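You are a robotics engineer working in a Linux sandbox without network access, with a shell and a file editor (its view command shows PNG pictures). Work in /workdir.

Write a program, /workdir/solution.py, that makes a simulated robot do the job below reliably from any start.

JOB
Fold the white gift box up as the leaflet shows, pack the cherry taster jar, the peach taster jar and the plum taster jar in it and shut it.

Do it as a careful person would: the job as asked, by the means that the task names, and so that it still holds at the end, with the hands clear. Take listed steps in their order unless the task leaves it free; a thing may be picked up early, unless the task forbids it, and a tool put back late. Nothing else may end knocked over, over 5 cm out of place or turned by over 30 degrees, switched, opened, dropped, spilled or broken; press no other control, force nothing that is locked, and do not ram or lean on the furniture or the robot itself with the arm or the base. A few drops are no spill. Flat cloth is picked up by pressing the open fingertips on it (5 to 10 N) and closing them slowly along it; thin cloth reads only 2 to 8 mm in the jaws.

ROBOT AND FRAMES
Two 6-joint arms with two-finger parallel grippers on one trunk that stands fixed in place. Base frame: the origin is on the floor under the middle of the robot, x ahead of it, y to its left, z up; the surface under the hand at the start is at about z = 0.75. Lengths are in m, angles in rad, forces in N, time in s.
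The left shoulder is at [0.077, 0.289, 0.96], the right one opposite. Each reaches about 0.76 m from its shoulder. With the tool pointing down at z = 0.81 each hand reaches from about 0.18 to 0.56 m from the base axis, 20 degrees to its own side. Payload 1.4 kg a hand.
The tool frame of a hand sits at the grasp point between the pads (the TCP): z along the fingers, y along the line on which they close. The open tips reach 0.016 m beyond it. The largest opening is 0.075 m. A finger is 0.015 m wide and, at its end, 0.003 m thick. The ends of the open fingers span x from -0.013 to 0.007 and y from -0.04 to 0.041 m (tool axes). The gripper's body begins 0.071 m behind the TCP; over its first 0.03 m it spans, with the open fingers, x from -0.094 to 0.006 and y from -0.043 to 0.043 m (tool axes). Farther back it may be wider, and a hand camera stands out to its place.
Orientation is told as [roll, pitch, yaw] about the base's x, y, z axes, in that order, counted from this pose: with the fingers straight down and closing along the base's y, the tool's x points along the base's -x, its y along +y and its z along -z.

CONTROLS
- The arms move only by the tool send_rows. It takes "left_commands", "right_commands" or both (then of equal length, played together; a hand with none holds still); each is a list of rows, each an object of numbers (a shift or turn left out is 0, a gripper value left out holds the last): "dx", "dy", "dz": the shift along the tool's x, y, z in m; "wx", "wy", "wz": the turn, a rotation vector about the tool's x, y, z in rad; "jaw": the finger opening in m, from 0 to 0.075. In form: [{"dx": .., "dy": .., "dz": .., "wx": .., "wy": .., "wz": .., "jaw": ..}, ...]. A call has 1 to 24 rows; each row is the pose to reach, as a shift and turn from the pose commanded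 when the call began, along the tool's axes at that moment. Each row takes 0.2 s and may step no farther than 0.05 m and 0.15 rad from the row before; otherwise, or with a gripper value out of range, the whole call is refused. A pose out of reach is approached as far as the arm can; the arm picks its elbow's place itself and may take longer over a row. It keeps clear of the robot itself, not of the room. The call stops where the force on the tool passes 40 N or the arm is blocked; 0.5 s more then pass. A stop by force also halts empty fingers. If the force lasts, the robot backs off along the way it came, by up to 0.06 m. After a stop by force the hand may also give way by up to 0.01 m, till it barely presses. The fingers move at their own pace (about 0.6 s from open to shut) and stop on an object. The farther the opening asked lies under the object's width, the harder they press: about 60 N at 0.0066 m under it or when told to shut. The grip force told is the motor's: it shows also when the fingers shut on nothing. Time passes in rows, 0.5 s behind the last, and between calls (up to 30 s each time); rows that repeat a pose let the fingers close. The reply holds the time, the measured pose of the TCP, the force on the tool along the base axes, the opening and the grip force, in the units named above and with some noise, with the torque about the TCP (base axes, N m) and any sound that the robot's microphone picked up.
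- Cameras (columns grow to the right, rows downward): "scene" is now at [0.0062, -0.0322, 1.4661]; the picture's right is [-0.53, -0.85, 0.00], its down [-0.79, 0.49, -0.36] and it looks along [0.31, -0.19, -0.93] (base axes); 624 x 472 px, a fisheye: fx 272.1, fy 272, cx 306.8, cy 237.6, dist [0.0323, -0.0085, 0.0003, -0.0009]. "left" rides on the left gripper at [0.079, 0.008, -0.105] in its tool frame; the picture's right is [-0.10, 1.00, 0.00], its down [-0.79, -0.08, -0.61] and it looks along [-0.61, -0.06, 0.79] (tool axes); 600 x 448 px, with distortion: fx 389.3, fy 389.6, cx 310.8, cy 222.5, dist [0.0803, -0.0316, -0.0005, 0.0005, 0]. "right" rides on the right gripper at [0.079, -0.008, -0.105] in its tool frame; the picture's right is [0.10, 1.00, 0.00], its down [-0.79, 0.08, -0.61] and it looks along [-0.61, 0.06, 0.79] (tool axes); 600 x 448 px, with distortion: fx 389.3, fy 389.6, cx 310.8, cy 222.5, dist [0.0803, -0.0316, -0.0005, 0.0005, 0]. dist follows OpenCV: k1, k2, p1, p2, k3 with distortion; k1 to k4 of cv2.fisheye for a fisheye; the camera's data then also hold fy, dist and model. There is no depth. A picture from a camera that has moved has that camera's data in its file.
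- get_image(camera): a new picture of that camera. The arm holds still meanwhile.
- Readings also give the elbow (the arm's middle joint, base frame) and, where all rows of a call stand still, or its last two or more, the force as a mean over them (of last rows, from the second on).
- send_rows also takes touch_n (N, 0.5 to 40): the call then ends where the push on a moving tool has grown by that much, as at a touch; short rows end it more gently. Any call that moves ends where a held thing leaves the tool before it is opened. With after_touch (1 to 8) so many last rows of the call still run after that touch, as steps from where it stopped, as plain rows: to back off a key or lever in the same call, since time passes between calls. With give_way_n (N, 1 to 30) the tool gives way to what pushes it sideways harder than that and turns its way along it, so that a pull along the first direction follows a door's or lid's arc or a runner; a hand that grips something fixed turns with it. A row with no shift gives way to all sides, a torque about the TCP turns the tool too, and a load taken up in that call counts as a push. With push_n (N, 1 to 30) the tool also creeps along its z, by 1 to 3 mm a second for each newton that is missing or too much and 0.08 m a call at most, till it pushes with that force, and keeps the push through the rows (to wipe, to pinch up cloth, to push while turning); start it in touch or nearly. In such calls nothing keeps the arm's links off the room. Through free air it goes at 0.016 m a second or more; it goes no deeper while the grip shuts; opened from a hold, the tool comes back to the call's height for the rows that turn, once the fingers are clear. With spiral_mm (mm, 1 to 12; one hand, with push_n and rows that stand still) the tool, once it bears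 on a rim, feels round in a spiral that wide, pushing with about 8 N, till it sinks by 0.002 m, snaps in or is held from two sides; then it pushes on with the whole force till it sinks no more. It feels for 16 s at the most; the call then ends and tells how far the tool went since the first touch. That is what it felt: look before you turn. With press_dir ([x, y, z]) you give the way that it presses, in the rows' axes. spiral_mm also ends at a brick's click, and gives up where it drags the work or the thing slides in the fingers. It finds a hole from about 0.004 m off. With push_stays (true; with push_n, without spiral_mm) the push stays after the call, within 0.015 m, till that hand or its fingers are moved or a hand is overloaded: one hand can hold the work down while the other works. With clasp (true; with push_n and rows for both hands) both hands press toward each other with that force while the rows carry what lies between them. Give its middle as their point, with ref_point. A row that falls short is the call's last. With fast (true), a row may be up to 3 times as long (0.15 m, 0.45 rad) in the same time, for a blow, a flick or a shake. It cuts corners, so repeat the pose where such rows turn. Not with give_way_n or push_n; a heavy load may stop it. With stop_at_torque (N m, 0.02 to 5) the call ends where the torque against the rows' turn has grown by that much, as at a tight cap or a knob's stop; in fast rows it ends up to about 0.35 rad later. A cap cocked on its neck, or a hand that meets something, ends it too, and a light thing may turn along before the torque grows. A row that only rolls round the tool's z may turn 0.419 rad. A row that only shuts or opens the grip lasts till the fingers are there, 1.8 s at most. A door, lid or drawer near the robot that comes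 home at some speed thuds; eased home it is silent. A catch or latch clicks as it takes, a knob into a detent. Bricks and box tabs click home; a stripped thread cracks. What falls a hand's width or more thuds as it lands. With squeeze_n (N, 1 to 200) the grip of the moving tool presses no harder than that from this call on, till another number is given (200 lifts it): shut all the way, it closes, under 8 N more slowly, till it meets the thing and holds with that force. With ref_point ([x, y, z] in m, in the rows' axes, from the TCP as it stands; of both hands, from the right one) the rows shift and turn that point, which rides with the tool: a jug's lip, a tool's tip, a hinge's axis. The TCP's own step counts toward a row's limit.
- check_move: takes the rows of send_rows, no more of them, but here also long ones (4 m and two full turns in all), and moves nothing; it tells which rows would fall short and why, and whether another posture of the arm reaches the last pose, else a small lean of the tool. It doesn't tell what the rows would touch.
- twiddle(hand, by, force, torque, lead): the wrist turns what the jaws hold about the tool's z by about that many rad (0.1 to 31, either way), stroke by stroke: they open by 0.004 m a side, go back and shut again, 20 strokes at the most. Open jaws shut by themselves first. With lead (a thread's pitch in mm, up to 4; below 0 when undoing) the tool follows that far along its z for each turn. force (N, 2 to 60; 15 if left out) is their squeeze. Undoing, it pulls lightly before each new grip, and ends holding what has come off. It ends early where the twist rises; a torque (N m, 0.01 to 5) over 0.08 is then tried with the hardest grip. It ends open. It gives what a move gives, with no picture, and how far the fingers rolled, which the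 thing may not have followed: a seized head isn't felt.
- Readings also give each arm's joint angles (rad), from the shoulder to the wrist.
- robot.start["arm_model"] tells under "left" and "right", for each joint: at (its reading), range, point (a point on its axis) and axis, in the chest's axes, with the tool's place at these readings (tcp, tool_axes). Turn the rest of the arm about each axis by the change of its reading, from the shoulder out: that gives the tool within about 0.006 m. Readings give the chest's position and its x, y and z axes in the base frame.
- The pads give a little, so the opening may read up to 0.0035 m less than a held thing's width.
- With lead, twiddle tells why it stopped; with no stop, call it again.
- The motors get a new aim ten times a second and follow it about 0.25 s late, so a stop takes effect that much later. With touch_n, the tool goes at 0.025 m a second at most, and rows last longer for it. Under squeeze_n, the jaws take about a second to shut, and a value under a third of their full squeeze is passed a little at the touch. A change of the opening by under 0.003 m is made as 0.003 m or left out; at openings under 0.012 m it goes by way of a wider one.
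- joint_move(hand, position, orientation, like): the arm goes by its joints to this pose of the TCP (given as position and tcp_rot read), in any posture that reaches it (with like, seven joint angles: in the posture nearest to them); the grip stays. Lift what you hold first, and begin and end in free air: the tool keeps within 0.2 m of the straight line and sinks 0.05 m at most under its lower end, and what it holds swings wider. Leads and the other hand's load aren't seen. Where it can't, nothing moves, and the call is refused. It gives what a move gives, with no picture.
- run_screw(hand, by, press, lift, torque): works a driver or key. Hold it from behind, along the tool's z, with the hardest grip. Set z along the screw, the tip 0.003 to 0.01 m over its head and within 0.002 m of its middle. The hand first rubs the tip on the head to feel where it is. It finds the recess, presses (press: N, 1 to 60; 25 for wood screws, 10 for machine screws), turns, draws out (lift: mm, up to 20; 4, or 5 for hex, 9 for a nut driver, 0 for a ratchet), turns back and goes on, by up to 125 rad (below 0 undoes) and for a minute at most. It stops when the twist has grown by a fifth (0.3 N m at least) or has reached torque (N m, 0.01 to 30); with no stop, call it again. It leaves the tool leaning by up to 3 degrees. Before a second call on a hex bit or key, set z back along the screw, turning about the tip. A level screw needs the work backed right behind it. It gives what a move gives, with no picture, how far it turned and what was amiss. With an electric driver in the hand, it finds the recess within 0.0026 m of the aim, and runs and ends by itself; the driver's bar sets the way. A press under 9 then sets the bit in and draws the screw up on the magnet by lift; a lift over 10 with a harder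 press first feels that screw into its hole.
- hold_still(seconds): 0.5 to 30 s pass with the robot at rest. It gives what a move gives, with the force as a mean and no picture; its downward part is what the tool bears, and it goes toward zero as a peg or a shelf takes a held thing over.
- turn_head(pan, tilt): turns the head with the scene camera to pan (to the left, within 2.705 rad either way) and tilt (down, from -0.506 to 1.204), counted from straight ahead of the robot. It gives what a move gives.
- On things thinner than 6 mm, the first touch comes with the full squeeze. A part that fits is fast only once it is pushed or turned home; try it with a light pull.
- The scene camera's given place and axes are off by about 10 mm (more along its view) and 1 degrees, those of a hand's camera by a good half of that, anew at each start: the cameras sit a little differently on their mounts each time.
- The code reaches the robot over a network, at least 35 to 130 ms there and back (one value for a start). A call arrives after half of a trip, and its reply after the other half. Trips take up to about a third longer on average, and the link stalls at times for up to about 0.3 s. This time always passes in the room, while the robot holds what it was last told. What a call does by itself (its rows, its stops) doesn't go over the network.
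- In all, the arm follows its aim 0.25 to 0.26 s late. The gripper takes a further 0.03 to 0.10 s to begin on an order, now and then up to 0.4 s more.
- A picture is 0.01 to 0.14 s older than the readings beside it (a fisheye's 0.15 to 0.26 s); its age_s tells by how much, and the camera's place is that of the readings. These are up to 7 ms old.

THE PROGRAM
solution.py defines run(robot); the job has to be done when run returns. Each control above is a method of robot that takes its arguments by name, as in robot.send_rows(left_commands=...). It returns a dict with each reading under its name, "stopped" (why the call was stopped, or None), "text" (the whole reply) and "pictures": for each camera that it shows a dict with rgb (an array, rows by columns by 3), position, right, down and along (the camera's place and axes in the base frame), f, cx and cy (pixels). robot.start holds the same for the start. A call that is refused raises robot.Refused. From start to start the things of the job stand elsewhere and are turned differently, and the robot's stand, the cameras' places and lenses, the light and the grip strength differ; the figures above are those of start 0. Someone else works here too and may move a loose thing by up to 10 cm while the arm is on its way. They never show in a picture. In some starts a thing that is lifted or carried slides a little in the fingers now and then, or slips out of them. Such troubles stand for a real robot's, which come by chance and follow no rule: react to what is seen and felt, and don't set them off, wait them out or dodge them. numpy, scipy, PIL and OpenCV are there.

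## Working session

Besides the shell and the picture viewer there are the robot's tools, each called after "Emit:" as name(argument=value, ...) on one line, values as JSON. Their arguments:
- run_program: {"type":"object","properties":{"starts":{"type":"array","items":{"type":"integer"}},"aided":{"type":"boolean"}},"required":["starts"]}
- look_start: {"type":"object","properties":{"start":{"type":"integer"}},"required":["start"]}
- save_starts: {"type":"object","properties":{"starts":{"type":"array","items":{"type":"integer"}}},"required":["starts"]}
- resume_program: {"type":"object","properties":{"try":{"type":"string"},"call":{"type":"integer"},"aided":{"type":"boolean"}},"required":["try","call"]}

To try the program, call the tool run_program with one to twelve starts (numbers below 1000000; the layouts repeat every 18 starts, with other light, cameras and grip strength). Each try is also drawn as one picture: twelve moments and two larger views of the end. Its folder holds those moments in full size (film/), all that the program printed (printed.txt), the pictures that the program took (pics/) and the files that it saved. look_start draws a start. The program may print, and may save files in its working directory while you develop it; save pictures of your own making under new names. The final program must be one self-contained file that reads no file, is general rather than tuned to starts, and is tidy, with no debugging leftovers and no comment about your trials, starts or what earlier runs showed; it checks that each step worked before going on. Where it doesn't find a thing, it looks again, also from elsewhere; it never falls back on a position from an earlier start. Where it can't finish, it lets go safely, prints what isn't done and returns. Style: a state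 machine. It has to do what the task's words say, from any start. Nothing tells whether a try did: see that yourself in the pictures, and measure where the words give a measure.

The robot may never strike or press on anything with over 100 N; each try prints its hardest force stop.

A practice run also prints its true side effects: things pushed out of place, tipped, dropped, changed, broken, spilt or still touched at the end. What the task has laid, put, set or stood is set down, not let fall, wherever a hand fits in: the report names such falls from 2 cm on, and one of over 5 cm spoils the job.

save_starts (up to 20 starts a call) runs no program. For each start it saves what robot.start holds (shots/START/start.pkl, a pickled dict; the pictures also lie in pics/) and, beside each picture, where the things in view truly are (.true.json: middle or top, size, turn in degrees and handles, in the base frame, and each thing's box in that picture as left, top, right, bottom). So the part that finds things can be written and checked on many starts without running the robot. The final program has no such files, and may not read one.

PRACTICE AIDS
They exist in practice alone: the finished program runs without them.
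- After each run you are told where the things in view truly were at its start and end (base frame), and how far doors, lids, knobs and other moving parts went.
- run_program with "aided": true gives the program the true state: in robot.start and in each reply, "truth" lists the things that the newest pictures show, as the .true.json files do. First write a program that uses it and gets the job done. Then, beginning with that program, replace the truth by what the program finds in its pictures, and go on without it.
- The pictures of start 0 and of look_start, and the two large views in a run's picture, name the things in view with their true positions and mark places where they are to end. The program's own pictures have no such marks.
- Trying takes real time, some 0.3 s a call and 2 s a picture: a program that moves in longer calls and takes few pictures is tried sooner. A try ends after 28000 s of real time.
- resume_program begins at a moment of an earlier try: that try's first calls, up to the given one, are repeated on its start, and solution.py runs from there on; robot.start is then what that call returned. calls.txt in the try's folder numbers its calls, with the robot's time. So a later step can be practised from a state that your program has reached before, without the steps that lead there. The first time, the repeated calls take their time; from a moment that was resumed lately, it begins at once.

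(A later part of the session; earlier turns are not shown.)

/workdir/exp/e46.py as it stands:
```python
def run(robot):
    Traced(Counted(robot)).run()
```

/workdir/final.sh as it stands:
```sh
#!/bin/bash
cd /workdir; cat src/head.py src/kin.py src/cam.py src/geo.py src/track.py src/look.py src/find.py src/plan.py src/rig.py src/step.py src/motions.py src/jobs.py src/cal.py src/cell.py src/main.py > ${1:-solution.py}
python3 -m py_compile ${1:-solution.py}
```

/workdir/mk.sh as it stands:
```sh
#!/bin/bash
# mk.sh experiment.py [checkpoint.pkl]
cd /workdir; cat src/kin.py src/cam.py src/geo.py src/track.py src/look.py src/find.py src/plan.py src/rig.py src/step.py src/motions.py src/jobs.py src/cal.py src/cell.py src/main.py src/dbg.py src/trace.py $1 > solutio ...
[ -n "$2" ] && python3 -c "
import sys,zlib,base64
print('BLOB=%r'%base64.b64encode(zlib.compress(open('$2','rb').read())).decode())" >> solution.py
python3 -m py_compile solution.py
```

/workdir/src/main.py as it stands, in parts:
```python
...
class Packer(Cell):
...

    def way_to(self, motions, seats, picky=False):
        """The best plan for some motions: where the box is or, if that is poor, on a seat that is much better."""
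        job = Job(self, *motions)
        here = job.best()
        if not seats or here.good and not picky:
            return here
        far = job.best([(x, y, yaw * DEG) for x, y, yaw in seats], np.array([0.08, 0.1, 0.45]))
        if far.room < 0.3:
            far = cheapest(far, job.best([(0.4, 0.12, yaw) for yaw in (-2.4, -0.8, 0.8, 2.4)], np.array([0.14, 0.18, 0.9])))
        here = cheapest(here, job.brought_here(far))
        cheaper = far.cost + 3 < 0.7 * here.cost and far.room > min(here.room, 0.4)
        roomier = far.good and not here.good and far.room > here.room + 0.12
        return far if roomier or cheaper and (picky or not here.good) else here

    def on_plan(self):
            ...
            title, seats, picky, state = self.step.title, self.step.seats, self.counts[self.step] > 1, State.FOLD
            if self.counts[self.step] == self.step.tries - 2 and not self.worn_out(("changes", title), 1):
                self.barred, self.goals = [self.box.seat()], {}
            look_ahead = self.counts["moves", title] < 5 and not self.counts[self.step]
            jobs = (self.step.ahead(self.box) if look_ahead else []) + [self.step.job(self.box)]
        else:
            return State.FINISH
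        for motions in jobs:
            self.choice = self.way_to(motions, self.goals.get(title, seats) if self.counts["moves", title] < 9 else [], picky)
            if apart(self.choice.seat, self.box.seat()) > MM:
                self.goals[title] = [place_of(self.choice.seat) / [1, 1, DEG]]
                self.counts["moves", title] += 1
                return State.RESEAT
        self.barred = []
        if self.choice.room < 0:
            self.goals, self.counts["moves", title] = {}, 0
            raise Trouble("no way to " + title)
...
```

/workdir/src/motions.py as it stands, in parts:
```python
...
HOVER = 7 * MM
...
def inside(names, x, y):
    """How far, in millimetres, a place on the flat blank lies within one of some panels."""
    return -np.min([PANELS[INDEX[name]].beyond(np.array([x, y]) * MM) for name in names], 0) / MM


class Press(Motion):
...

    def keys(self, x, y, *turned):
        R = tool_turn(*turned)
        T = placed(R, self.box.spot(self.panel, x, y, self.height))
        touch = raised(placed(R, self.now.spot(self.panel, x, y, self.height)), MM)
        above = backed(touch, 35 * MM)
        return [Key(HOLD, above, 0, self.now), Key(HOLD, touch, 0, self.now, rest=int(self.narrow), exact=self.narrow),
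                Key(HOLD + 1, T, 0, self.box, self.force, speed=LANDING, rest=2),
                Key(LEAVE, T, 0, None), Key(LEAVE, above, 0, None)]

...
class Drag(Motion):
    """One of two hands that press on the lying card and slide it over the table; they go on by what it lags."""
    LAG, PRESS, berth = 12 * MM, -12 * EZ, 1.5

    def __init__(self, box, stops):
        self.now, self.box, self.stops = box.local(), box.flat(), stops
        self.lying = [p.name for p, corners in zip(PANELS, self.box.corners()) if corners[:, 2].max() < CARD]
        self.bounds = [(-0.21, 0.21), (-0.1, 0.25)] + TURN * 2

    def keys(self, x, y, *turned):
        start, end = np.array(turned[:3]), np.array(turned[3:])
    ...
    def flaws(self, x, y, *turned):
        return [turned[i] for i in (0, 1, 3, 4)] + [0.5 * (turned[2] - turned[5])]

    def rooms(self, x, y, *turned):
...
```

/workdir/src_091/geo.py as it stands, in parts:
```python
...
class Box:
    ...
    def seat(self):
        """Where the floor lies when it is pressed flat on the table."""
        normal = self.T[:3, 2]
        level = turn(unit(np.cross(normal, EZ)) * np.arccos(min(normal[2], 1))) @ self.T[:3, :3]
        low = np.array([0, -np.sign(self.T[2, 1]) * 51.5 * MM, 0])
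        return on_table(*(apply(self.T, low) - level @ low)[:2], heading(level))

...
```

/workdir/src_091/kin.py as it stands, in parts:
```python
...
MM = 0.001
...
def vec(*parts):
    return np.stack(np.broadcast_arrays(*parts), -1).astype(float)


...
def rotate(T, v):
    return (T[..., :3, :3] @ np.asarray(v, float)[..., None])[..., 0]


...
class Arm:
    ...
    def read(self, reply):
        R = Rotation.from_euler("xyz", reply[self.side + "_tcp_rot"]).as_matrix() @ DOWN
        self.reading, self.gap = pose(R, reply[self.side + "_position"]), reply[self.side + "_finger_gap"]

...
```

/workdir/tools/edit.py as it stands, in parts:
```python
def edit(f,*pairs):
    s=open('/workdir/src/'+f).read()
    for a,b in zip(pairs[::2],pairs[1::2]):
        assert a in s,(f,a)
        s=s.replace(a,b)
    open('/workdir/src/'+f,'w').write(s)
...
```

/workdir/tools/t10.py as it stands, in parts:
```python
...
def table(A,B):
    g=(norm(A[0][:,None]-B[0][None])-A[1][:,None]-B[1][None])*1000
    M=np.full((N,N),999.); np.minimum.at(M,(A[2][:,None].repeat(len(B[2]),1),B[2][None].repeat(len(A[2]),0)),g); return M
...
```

```bash
cd /workdir && awk '$1>=355 && $1<=712' runs/091_start162/log.txt | grep -v "^[0-9]* --\|look1" | grep "plan\|look\|do \|TEXT" | sed 's/cpu.*->/->/' | cut -c1-150 | head -30; echo;  awk '$1>=1292 && $1<=1600' runs/091_start162/log.txt | grep "plan\|look[23]\|do " | sed 's/look. sh.... .*box/box/; s/ERR.*//' | cut -c1-110 | head -30; cat src/jobs.py | sed -n 1,60p
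```

```text
361 look3 sh0.93 F=41 B=6 lI=2 box(0.419 0.128 0.756 y11 t6) ERR 1 4 y0.3  cpu 1
361 plan raise the back wall: l cost 11 room 0.90 -> (0.44 0.20 -133)
389 do Drag+Drag r -0.11 -0.04 0.11 -0.06 2.20 0.20 0.37 1.92 0.07 0.04 0.13 0.06 -1.55 0.05 -0.41 -1.44 0.42 0.13 0.20
415 look3 sh0.89 F=41 B=6 rfe=-1 rI=2 lI=2 box(0.423 0.140 0.756 y-9 t6) ERR 1 4 y0.7  cpu 1
415 plan raise the back wall: l cost 16 room 0.71 -> (0.41 0.20 -125)
441 do Drag+Drag l -0.14 0.04 0.10 -0.00 -1.09 0.25 -0.12 -0.29 0.02 -0.04 0.11 0.23 0.43 0.08 0.29 0.90 0.42 0.14 -0.16
463 look3 sh0.97 F=38 B=4 lI=2 box(0.422 0.163 0.755 y-41 t5) ERR 1 4 y0.4  cpu 1
463 plan raise the back wall: l cost 13 room 0.55 -> (0.39 0.19 -115)
481 do Drag+Drag l -0.19 0.02 -0.01 -0.01 1.14 0.00 -0.00 1.13 0.01 -0.04 0.09 0.18 0.31 -0.12 0.15 -0.19 0.42 0.16 -0.71
506 look3 sh0.95 F=33 B=4 lI=2 box(0.403 0.211 0.754 y-64 t4) ERR 1 4 y0.2  cpu 1
506 plan raise the back wall: l cost 19 room 0.33 -> (0.38 0.16 -103)
529 do Drag+Drag r 0.20 -0.02 -0.05 0.18 2.00 -0.00 -0.03 2.00 -0.12 0.03 0.00 0.01 1.07 0.02 -0.00 1.07 0.40 0.21 -1.11
551 look3 sh0.96 F=33 B=6 lI=2 box(0.447 0.158 0.756 y-68 t6) ERR 1 3 y0.0  cpu 1
551 plan raise the back wall: r cost 10 room 0.77 -> (0.36 0.14 -102)
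568 do Drag+Drag l -0.18 0.02 -0.00 0.00 0.91 0.00 -0.00 0.91 0.13 -0.02 -0.07 0.21 2.30 0.02 -0.11 2.25 0.45 0.16 -1.19
591 look3 sh0.93 F=18 B=3 rfe=2 rI=2 lT=-2 lI=2 box(0.378 0.136 0.756 y-95 t4) ERR 1 3 y0.7 F+4 B-4 cpu 1
630 look3 sh0.94 F=14 B=7 lI=2 box(0.376 0.136 0.757 y-95 t7) ERR -1 3 y0.6  cpu 1
630 plan raise the back wall: l cost 5 room 0.92 -> (0.40 0.19 -151)
650 do Drag+Drag l -0.12 -0.02 0.03 0.01 1.15 -0.01 0.06 1.15 0.12 0.03 -0.02 -0.01 -1.84 -0.01 -0.06 -1.84 0.38 0.14 -1.66
671 look3 sh0.92 F=15 B=7 rI=1 lI=2 box(0.403 0.189 0.756 y-137 t7) ERR 0 2 y-0.1  cpu 1
671 plan raise the back wall: l cost 2 room 1.01 cpu 3 
679 do Press+Sweep l -32 -30 0.17 0.21 -3.06 65 258 -0.51 -0.58 -3.82 -34 248 -0.64 -0.73 -3.83 0.40 0.19 -2.39
710 look3 sh0.89 F=14 B=51 TK=2 lI=2 box(0.403 0.190 0.750 y-136 t0) ERR 0 3 y0.7  cpu 1
710 plan crease the front wall: r cost 17 room 0.31 -> (0.40 0.12 -149)

1292 box(0.368 0.112 0.750 y-73 t0) 
1292 plan roll the left side wall over: r cost 17 room 0.63 cpu 8 -> (0.40 0.02 -85)
1308 do Pinch r -25 -89 1.63 -0.15 0.37 0.11 -1.28
1325 box(0.388 0.016 0.750 y-86 t0) 
1325 plan roll the left side wall over: r cost 17 room 0.61 cpu 10 -> (0.39 0.01 -92)
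1345 do Pinch r -25 -89 1.57 -0.24 0.39 0.02 -1.49
1363 box(0.377 0.013 0.751 y-93 t0) 
1363 plan roll the left side wall over: r cost 17 room 0.67 cpu 9 -> (0.38 0.01 -94)
1382 do Pinch r -25 -85 1.62 -0.67 0.38 0.01 -1.62
1400 box(0.373 0.014 0.751 y-95 t0) 
1400 plan roll the left side wall over: r cost 19 room 0.62 cpu 10 -> (0.39 0.02 -87)
1419 do Pinch r -25 -89 1.58 -0.95 0.37 0.01 -1.66
1436 box(0.383 0.018 0.751 y-88 t0) 
1436 plan roll the left side wall over: r cost 17 room 0.64 cpu 7 -> (0.38 0.01 -93)
1452 do Pinch r -25 -85 1.62 -0.75 0.38 0.02 -1.54
1468 box(0.373 0.012 0.750 y-94 t0) 
1468 plan roll the left side wall over: r cost 16 room 0.68 cpu 7 -> (0.38 0.01 -95)
1485 do Pinch r 25 -85 1.51 -0.69 0.37 0.01 -1.64
1501 box(0.373 0.015 0.750 y-95 t0) 
1501 plan roll the left side wall over: r cost 17 room 0.68 cpu 8 -> (0.38 0.01 -95)
1518 do Pinch r -25 -88 1.59 -0.27 0.37 0.01 -1.66
1532 box(0.373 0.015 0.750 y-95 t0) 
1532 plan roll the left side wall over: r cost 19 room 0.62 cpu 8 -> (0.39 0.02 -87)
1546 do Pinch r -25 -87 1.60 -0.87 0.37 0.02 -1.67
1566 box(0.386 0.016 0.751 y-88 t0) 
1566 plan roll the left side wall over: r cost 20 room 0.51 cpu 3 
1573 do Pinch+Roll r 77 197 -1.83 -0.02 2.38 0.06 0.58 0.58 0.89 0.39 0.02 -1.54


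# ---------------------------------------------------------------- the motions that make up each piece of work

LID_PARTS = ("lid", "tuck") + WINGS
ALONG_WALL = (-80, 80)


def pry_job(box):
    """Hold the back wall down and lift the front edge, so that a finger can get under the front wall."""
    return Press(box, "back", ALONG_WALL, (60, 100), vec(0, -3, -21)), Pry(box, 10.5)


def pried(box):
    """The flat box as it will lie after prying."""
    lifted = box.folded({"back": 9}).flat("back")
    return lifted.at(box.seat() @ lifted.T)


def raise_front_job(box):
    return (Press(box, "floor", ALONG_WALL, (-25, 10), vec(0, -2, -21)),
            Sweep(box, "front", [ALONG_WALL, (-105, -98)], [ALONG_WALL, (-102, -98)], 70, early=True))


def raise_back_job(box):
    return (Press(box, "floor", ALONG_WALL, (-30, 20), -20 * EZ),
            Sweep(box, "back", [(-100, 100), (170, 258)], [(-75, 75), (140, 250)], 110, touched=LID_PARTS))


def crease_back_job(box):
    """Take the lid and lead the back wall far past upright, so that it stands when it has sprung back."""
    way = (80, 2, 0.7, 3), (105, 2, 1.3, 5), (130, 2, 0.8, 7.5), (153, -3, 0.3, 10), (125, 0, 0.5, 3), (90, 2, 0, 1)
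    stops = []
    for back, lid, along, down in way:
        state = box.flat().folded({"back": back, "lid": lid})
        stops.append((state, vec(0, -along, -down), state.spot("lid", 0, 126, 0), 12 * (down == 10)))
    return (Pinch(box, LID_PARTS, (-110, 110), (180, 210), (-np.pi, 0), stops),)


def crease_front_job(box):
    return (Press(box, "floor", ALONG_WALL, (12, 32), vec(0, -3.5, -21)),
            Sweep(box, "front", [ALONG_WALL, (-105, -98)], [ALONG_WALL, (-99, -94)], 168, (0.3, 0.5, 0.9, 2.2), 6))


def ear_job(box, wall, side):
    return Press(box, "floor", ALONG_WALL, (-35, 35), -20 * EZ), Stroke(box, (wall + " ear", side), 160)


def pinch_front(box, states, downs, xs=(-72, 72)):
    stops = [(state, -down * EZ, None, 0) for state, down in zip(states, downs)]
    return (Pinch(box, ("front",), xs, (-92, -80), (0.6, np.pi - 0.6), stops),)


def pinch_side(box, side, states):
    behind = tuple((name, side) for name in ("top", "inner", "front ear", "back ear"))
    ways = np.pi * (side > 0) + np.sort(side * np.array([0.2, -0.8]))
    stops = [(state, -0.5 * EZ, None, 0) for state in states]
    return (Pinch(box, (("outer", side),), sorted((side * 138, side * 144)), (-38, -15), ways, stops, behind=behind),)
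```

```bash
cd /workdir && grep -n -B3 -A4 "passed its limit" runs/091_start164/log.txt | head -9 | cut -c1-160; grep -n "def lack" -A12 src/*.py; grep -n "ALARM" runs/091_start16[23]/log.txt | cut -c1-220; grep -n "def stays" -A14 src/look.py
```

```text
6-135 -- RESEAT n56 
7-156 do Drag+Drag l -0.06 0.17 0.00 0.00 0.85 0.00 -0.01 0.85 0.04 -0.03 -0.00 0.02 0.07 -0.02 0.09 -0.04 0.39 0.17 -1.13
8-165    . r 47,-41,-1 F -1,1,-11 g0 ft6/12 |  (389 171 y-64 t0)
9:169 TEXT n62 stopped in row 18 (left hand): the force on the tool passed its limit at 40 N (the readings are from after the stop); the commanded pose is now t
10-169    . r 72,-25,4 F 0,0,0 g0 ft2/2 |  (392 156 y-47 t0)
11-172    . r 73,-21,65 F 1,-1,3 g0 ft0/2 |  (392 156 y-47 t0)
12-175    . l -133,67,65 F 0,0,2 g0 ft2/0 |  (392 156 y-47 t0)
13:reseat: a move was stopped: stopped in row 18 (left hand): the force on the tool passed its limit at 40 N (the readings are from after the stop); the command
14-175 -- RECOVER n66 
src/plan.py:114:def lack(room):
src/plan.py-115-    """Shortfalls for rooms: a mild one below 1.6 and a steep one below 0.8."""
src/plan.py-116-    return np.concatenate([1.6 - room, 4 * (0.8 - room)], -1)
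src/plan.py-117-
src/plan.py-118-
src/plan.py-119-def cost_of(shortfalls):
src/plan.py-120-    return (np.maximum(shortfalls, 0) ** 2).sum(-1)
src/plan.py-121-
src/plan.py-122-
src/plan.py-123-def newton_step(value, slope, damping, least, most):
src/plan.py-124-    """The bounded, damped step that does most for linearised shortfalls."""
src/plan.py-125-    near = value > -0.3 * abs(slope).sum(1)
src/plan.py-126-    value, slope = value[near], slope[near]
runs/091_start162/log.txt:531:1727 ALARM (0.390 0.039 0.750 y-125 t0) | true F=91 B=90 lO=90 lT=84 lI=96 rT=82 rI=97 (389 37 y-125 t0)
runs/091_start163/log.txt:354:1071 ALARM (0.400 0.026 0.750 y-125 t0) | true F=90 B=90 lfe=90 lO=90 lT=81 lI=98 rT=83 rI=96 (402 30 y-125 t0)
159:def stays(shapes, box):
160-    """Whether the edges in some pictures agree with the box as it is taken to be, or too few are in view to tell."""
161-    result = refit(box, shapes, np.full(len(PANELS), 3 * DEG), (20, 10, 5, 3))
162-    return result.expected.sum() < 25 or result.share > 0.45 and apart(result.box.seat(), box.seat()) < 9 * MM
```

```bash
cd /workdir && cat > /tmp/e.py <<'E'
exec(open('/workdir/tools/edit.py').read())
edit('motions.py','''    """One of two hands that press on the lying card and slide it over the table; they go on by what it lags."""
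''','''    """One of two hands that press on the lying card and slide it over the table.

    The fingertips slip on it, so they want card ahead of them, and they go on by what it lags.
    """
''','''    def keys(self, x, y, *turned):
        start, end = np.array(turned[:3]), np.array(turned[3:])
        tips = [rotate(stop, vec(x, y, HOVER)) + stop[:3, 3] for stop in self.stops]
''','''    def track(self, x, y):
        return [rotate(stop, vec(x, y, HOVER)) + stop[:3, 3] for stop in self.stops]

    def keys(self, x, y, *turned):
        start, end, tips = np.array(turned[:3]), np.array(turned[3:]), self.track(x, y)
''','''        return [turned[i] for i in (0, 1, 3, 4)] + [0.5 * (turned[2] - turned[5])]
''','''        first, second, *later = self.track(x, y)
        slips = [first + share * (len(later) + 1) * (second - first) for share in (0.25, 0.5)]
        off_card = [np.minimum(inside(self.lying, *slip.T[:2] / MM), 0) / 8 for slip in slips]
        return [turned[i] for i in (0, 1, 3, 4)] + [0.5 * (turned[2] - turned[5])] + off_card
''')
edit('main.py','''    def way_to(self, motions, seats, picky=False):
        """The best plan for some motions: where the box is or, if that is poor, on a seat that is much better."""
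''','''    def way_to(self, motions, seats, picky, moves):
        """The best plan for some motions: where the box is or, if that is poor, on a better seat.

        The more moves the box has made for them, the better that seat has to be.
        """
''','''        if not seats or here.good and not picky:''','''        if moves > 8 or here.good and not picky:''',
'''far.room > here.room + 0.12
''','''far.room > here.room + 0.12 + 0.06 * moves
''','''self.goals.get(title, seats) if self.counts["moves", title] < 9 else [], picky)''','''self.goals.get(title, seats), picky, self.counts["moves", title])''')
E
python3 /tmp/e.py; grep -rn "way_to" tools/*.py src/*.py | cut -c1-100; cat tools/ideal.py | head -40; (OMP_NUM_THREADS=1 timeout 560 python3 tools/ideal.py 2 6 > /tmp/i1.txt 2>&1 &) ; OMP_NUM_THREADS=1 timeout 560 python3 tools/ideal.py 0 13 > /tmp/i2.txt 2>&1; sleep 5; cat /tmp/i1.txt /tmp/i2.txt | cut -c1-700
```

```text
src/main.py:218:    def way_to(self, motions, seats, picky, moves):
src/main.py:259:            self.choice = self.way_to(motions, self.goals.get(title, seats), picky, 
# the state machine with ideal outcomes, for seats and reach
exec(open('/workdir/tools/common.py').read())
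class Ideal(Packer):
    def on_inspect(self):
        b=self.box; lying='back' if 2<b['back']<35 else 'floor'
        f=Box(np.eye(4),b.angles).flat(lying); self.box=f.at(b.seat()@f.T)
        if self.real:
            for arm in sorted(self.arms,key=lambda arm:-arm.tool[2,3]):
                g=None if arm.laden else self.viewpoint(arm,self.loose,[self.box])
                if g is None: self.park(arm); self.log.append('noview')
                else: self.travel(arm,g,keep_other=False)
        return State.PLAN
    def shapes(self,arms): return None
    def disturbed(self,s): return False
    def approach(self,ch):
        if self.real: return Packer.approach(self,ch)
        return ch.arms[0]
    def park(self,*arms):
        if self.real: Packer.park(self,*arms)
    def perform(self,ch):
        if self.real: return Packer.perform(self,ch)
        seat=self.box.seat()
        for k in ch.keys[0]:
            if k.box: self.box=k.box.at(seat@k.box.T)
    def on_fold(self):
        ch=self.choice; self.log.append('%s%s:%s%.0f/%.1f'%('!'*(not ch.good),'+'.join(short(k) for k in list(self.step.outcome)[:1]),ch.arms[0].side[0],ch.cost,ch.room))
        if not ch.good and VERBOSE: explain(ch)
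        r=Packer.on_fold(self)
        if self.step.latches: self.clicked.add(self.step)
        return r
    def plan_move(self,goal):
        ch=Packer.plan_move(self,goal)
        if ch is None: self.log.append("NOMOVE"); return None
        end=self.box.seat()@[k.box for k in ch.keys[0] if k.box][-1].T
        st=np.array([self.box.seat()@k.box.seat() for k in ch.keys[0] if k.box]); room=self.seat_room(st).min()
        self.log.append('>(%.2f,%.2f,%d)%s%s'%(*end[:2,3],heading(end)/DEG,'~'*int(apart(end,goal)>0.01),'' if room>0.5 else 'ROOM%.1f'%room)); return ch
    def on_pick_jar(self):
        ch=self.choice; self.log.append('%sjar:%s%.0f/%.1f'%('!'*(not ch.good),ch.arms[0].side[0],ch.cost,ch.room))
        if not ch.good and VERBOSE: explain(ch)
        self.packed[self.wanted]=self.delivery()[0]; del self.jars[self.wanted]; return State.PLAN
The box is folded, packed and shut.
== 2 203s moves 11 sim 0: >(0.40,0.14,-8)~ B:l3/0.7 F:l3/0.9 >(0.40,0.04,24) B:r1/1.2 F:l0/1.3 >(0.42,0.12,-4) B:l1/1.0 >(0.37,0.13,-68) rfe:l19/1.1 !rbe:l27/0.5 >(0.38,0.08,-102) lfe:r15/0.9 lbe:r22/0.7 rO:r0/1.4 lO:l1/0.9 >(0.38,0.10,-77) rO:l7/0.8 >(0.40,-0.02,-83) lO:r8/0.7 >(0.40,0.02,-123) jar:r5/0.8 jar:r5/0.8 jar:r5/0.8 >(0.41,0.00,-89) rW:l2/1.0 lW:r5/1.3 >(0.42,-0.01,-96) TK:l1/1.2 TK:r1/1.5 >(0.37,0.01,-75) rW:l12/1.0 lW:r11/1.2 L:l1/1.6
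The box is folded, packed and shut.
== 6 162s moves 9 sim 0: >(0.40,0.13,-153) B:r0/1.4 F:r14/0.7 B:l6/0.7 F:r1/1.0 >(0.50,0.06,-157) B:r0/1.3 >(0.43,0.15,-95) rfe:l21/0.8 rbe:l29/0.5 >(0.38,0.08,-102) lfe:r15/0.9 lbe:r25/0.7 rO:r0/1.4 lO:l1/1.0 rO:l19/0.6 >(0.40,-0.07,-87) lO:r8/0.7 >(0.40,0.02,-124) jar:r5/0.8 jar:r5/0.8 jar:r5/0.8 >(0.40,0.00,-87) rW:l2/1.1 lW:r3/1.2 >(0.42,-0.01,-96) TK:l1/1.2 TK:r1/1.5 >(0.37,0.01,-75) rW:l12/1.1 lW:r11/1.0 L:l1/1.6
The box is folded, packed and shut.
== 0 180s moves 10 sim 0: B:l1/1.0 F:l4/0.8 >(0.40,0.05,28) B:r1/1.5 F:l2/1.3 >(0.45,0.10,-9) B:l0/1.6 >(0.41,0.16,-87) !rfe:l39/0.5 rbe:l21/0.7 >(0.38,0.13,-101) lfe:r17/0.8 lbe:r28/0.6 rO:l1/0.9 lO:l1/0.7 >(0.38,0.11,-75) rO:l8/0.6 >(0.40,0.01,-76) lO:r11/0.6 >(0.40,0.03,-123) jar:r5/0.8 jar:r5/0.8 jar:r5/0.8 >(0.40,0.01,-88) rW:l2/1.0 lW:r3/1.2 >(0.43,0.00,-95) TK:l1/1.2 TK:l1/1.5 >(0.38,0.12,-126) rW:l14/0.8 lW:r18/0.8 L:r2/1.5
The box is folded, packed and shut.
== 13 273s moves 18 sim 0: >(0.34,0.13,-9)~ >(0.38,0.15,33) B:l1/1.6 F:l3/0.8 >(0.46,0.17,91)~ >(0.44,0.22,119)~ B:l4/1.5 >(0.41,0.16,77)~ >(0.38,0.10,39) F:l0/1.3 >(0.38,0.21,0) >(0.42,0.31,9) B:l3/1.0 >(0.38,0.11,-64) rfe:l21/0.8 >(0.35,0.11,-71) rbe:l19/0.6 >(0.38,0.12,-101) lfe:r17/0.8 >(0.32,0.12,-93) lbe:r24/0.6 rO:r1/1.4 lO:l0/1.4 >(0.37,0.11,-75) rO:l7/0.8 >(0.41,-0.02,-81) lO:r8/0.7 >(0.40,0.03,-123) jar:r5/0.8 jar:r5/0.8 jar:r5/0.8 >(0.40,-0.00,-87) rW:l2/1.1 lW:r3/1.2 >(0.42,-0.01,-95) TK:l1/1.2 TK:r1/1.5 >(0.37,0.01,-76) rW:l12/1.1 lW:r10/1.2 L:l1/1.6
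```

```bash
cd /workdir && ./final.sh /tmp/final_try.py && python3 tools/lint.py /tmp/final_try.py | grep -v "unused local" ; ./mk.sh exp/e46.py; cp -r src src_092
```

```text
unused globals {'run', 'ear_step'}
unused attrs set() methods set()
```

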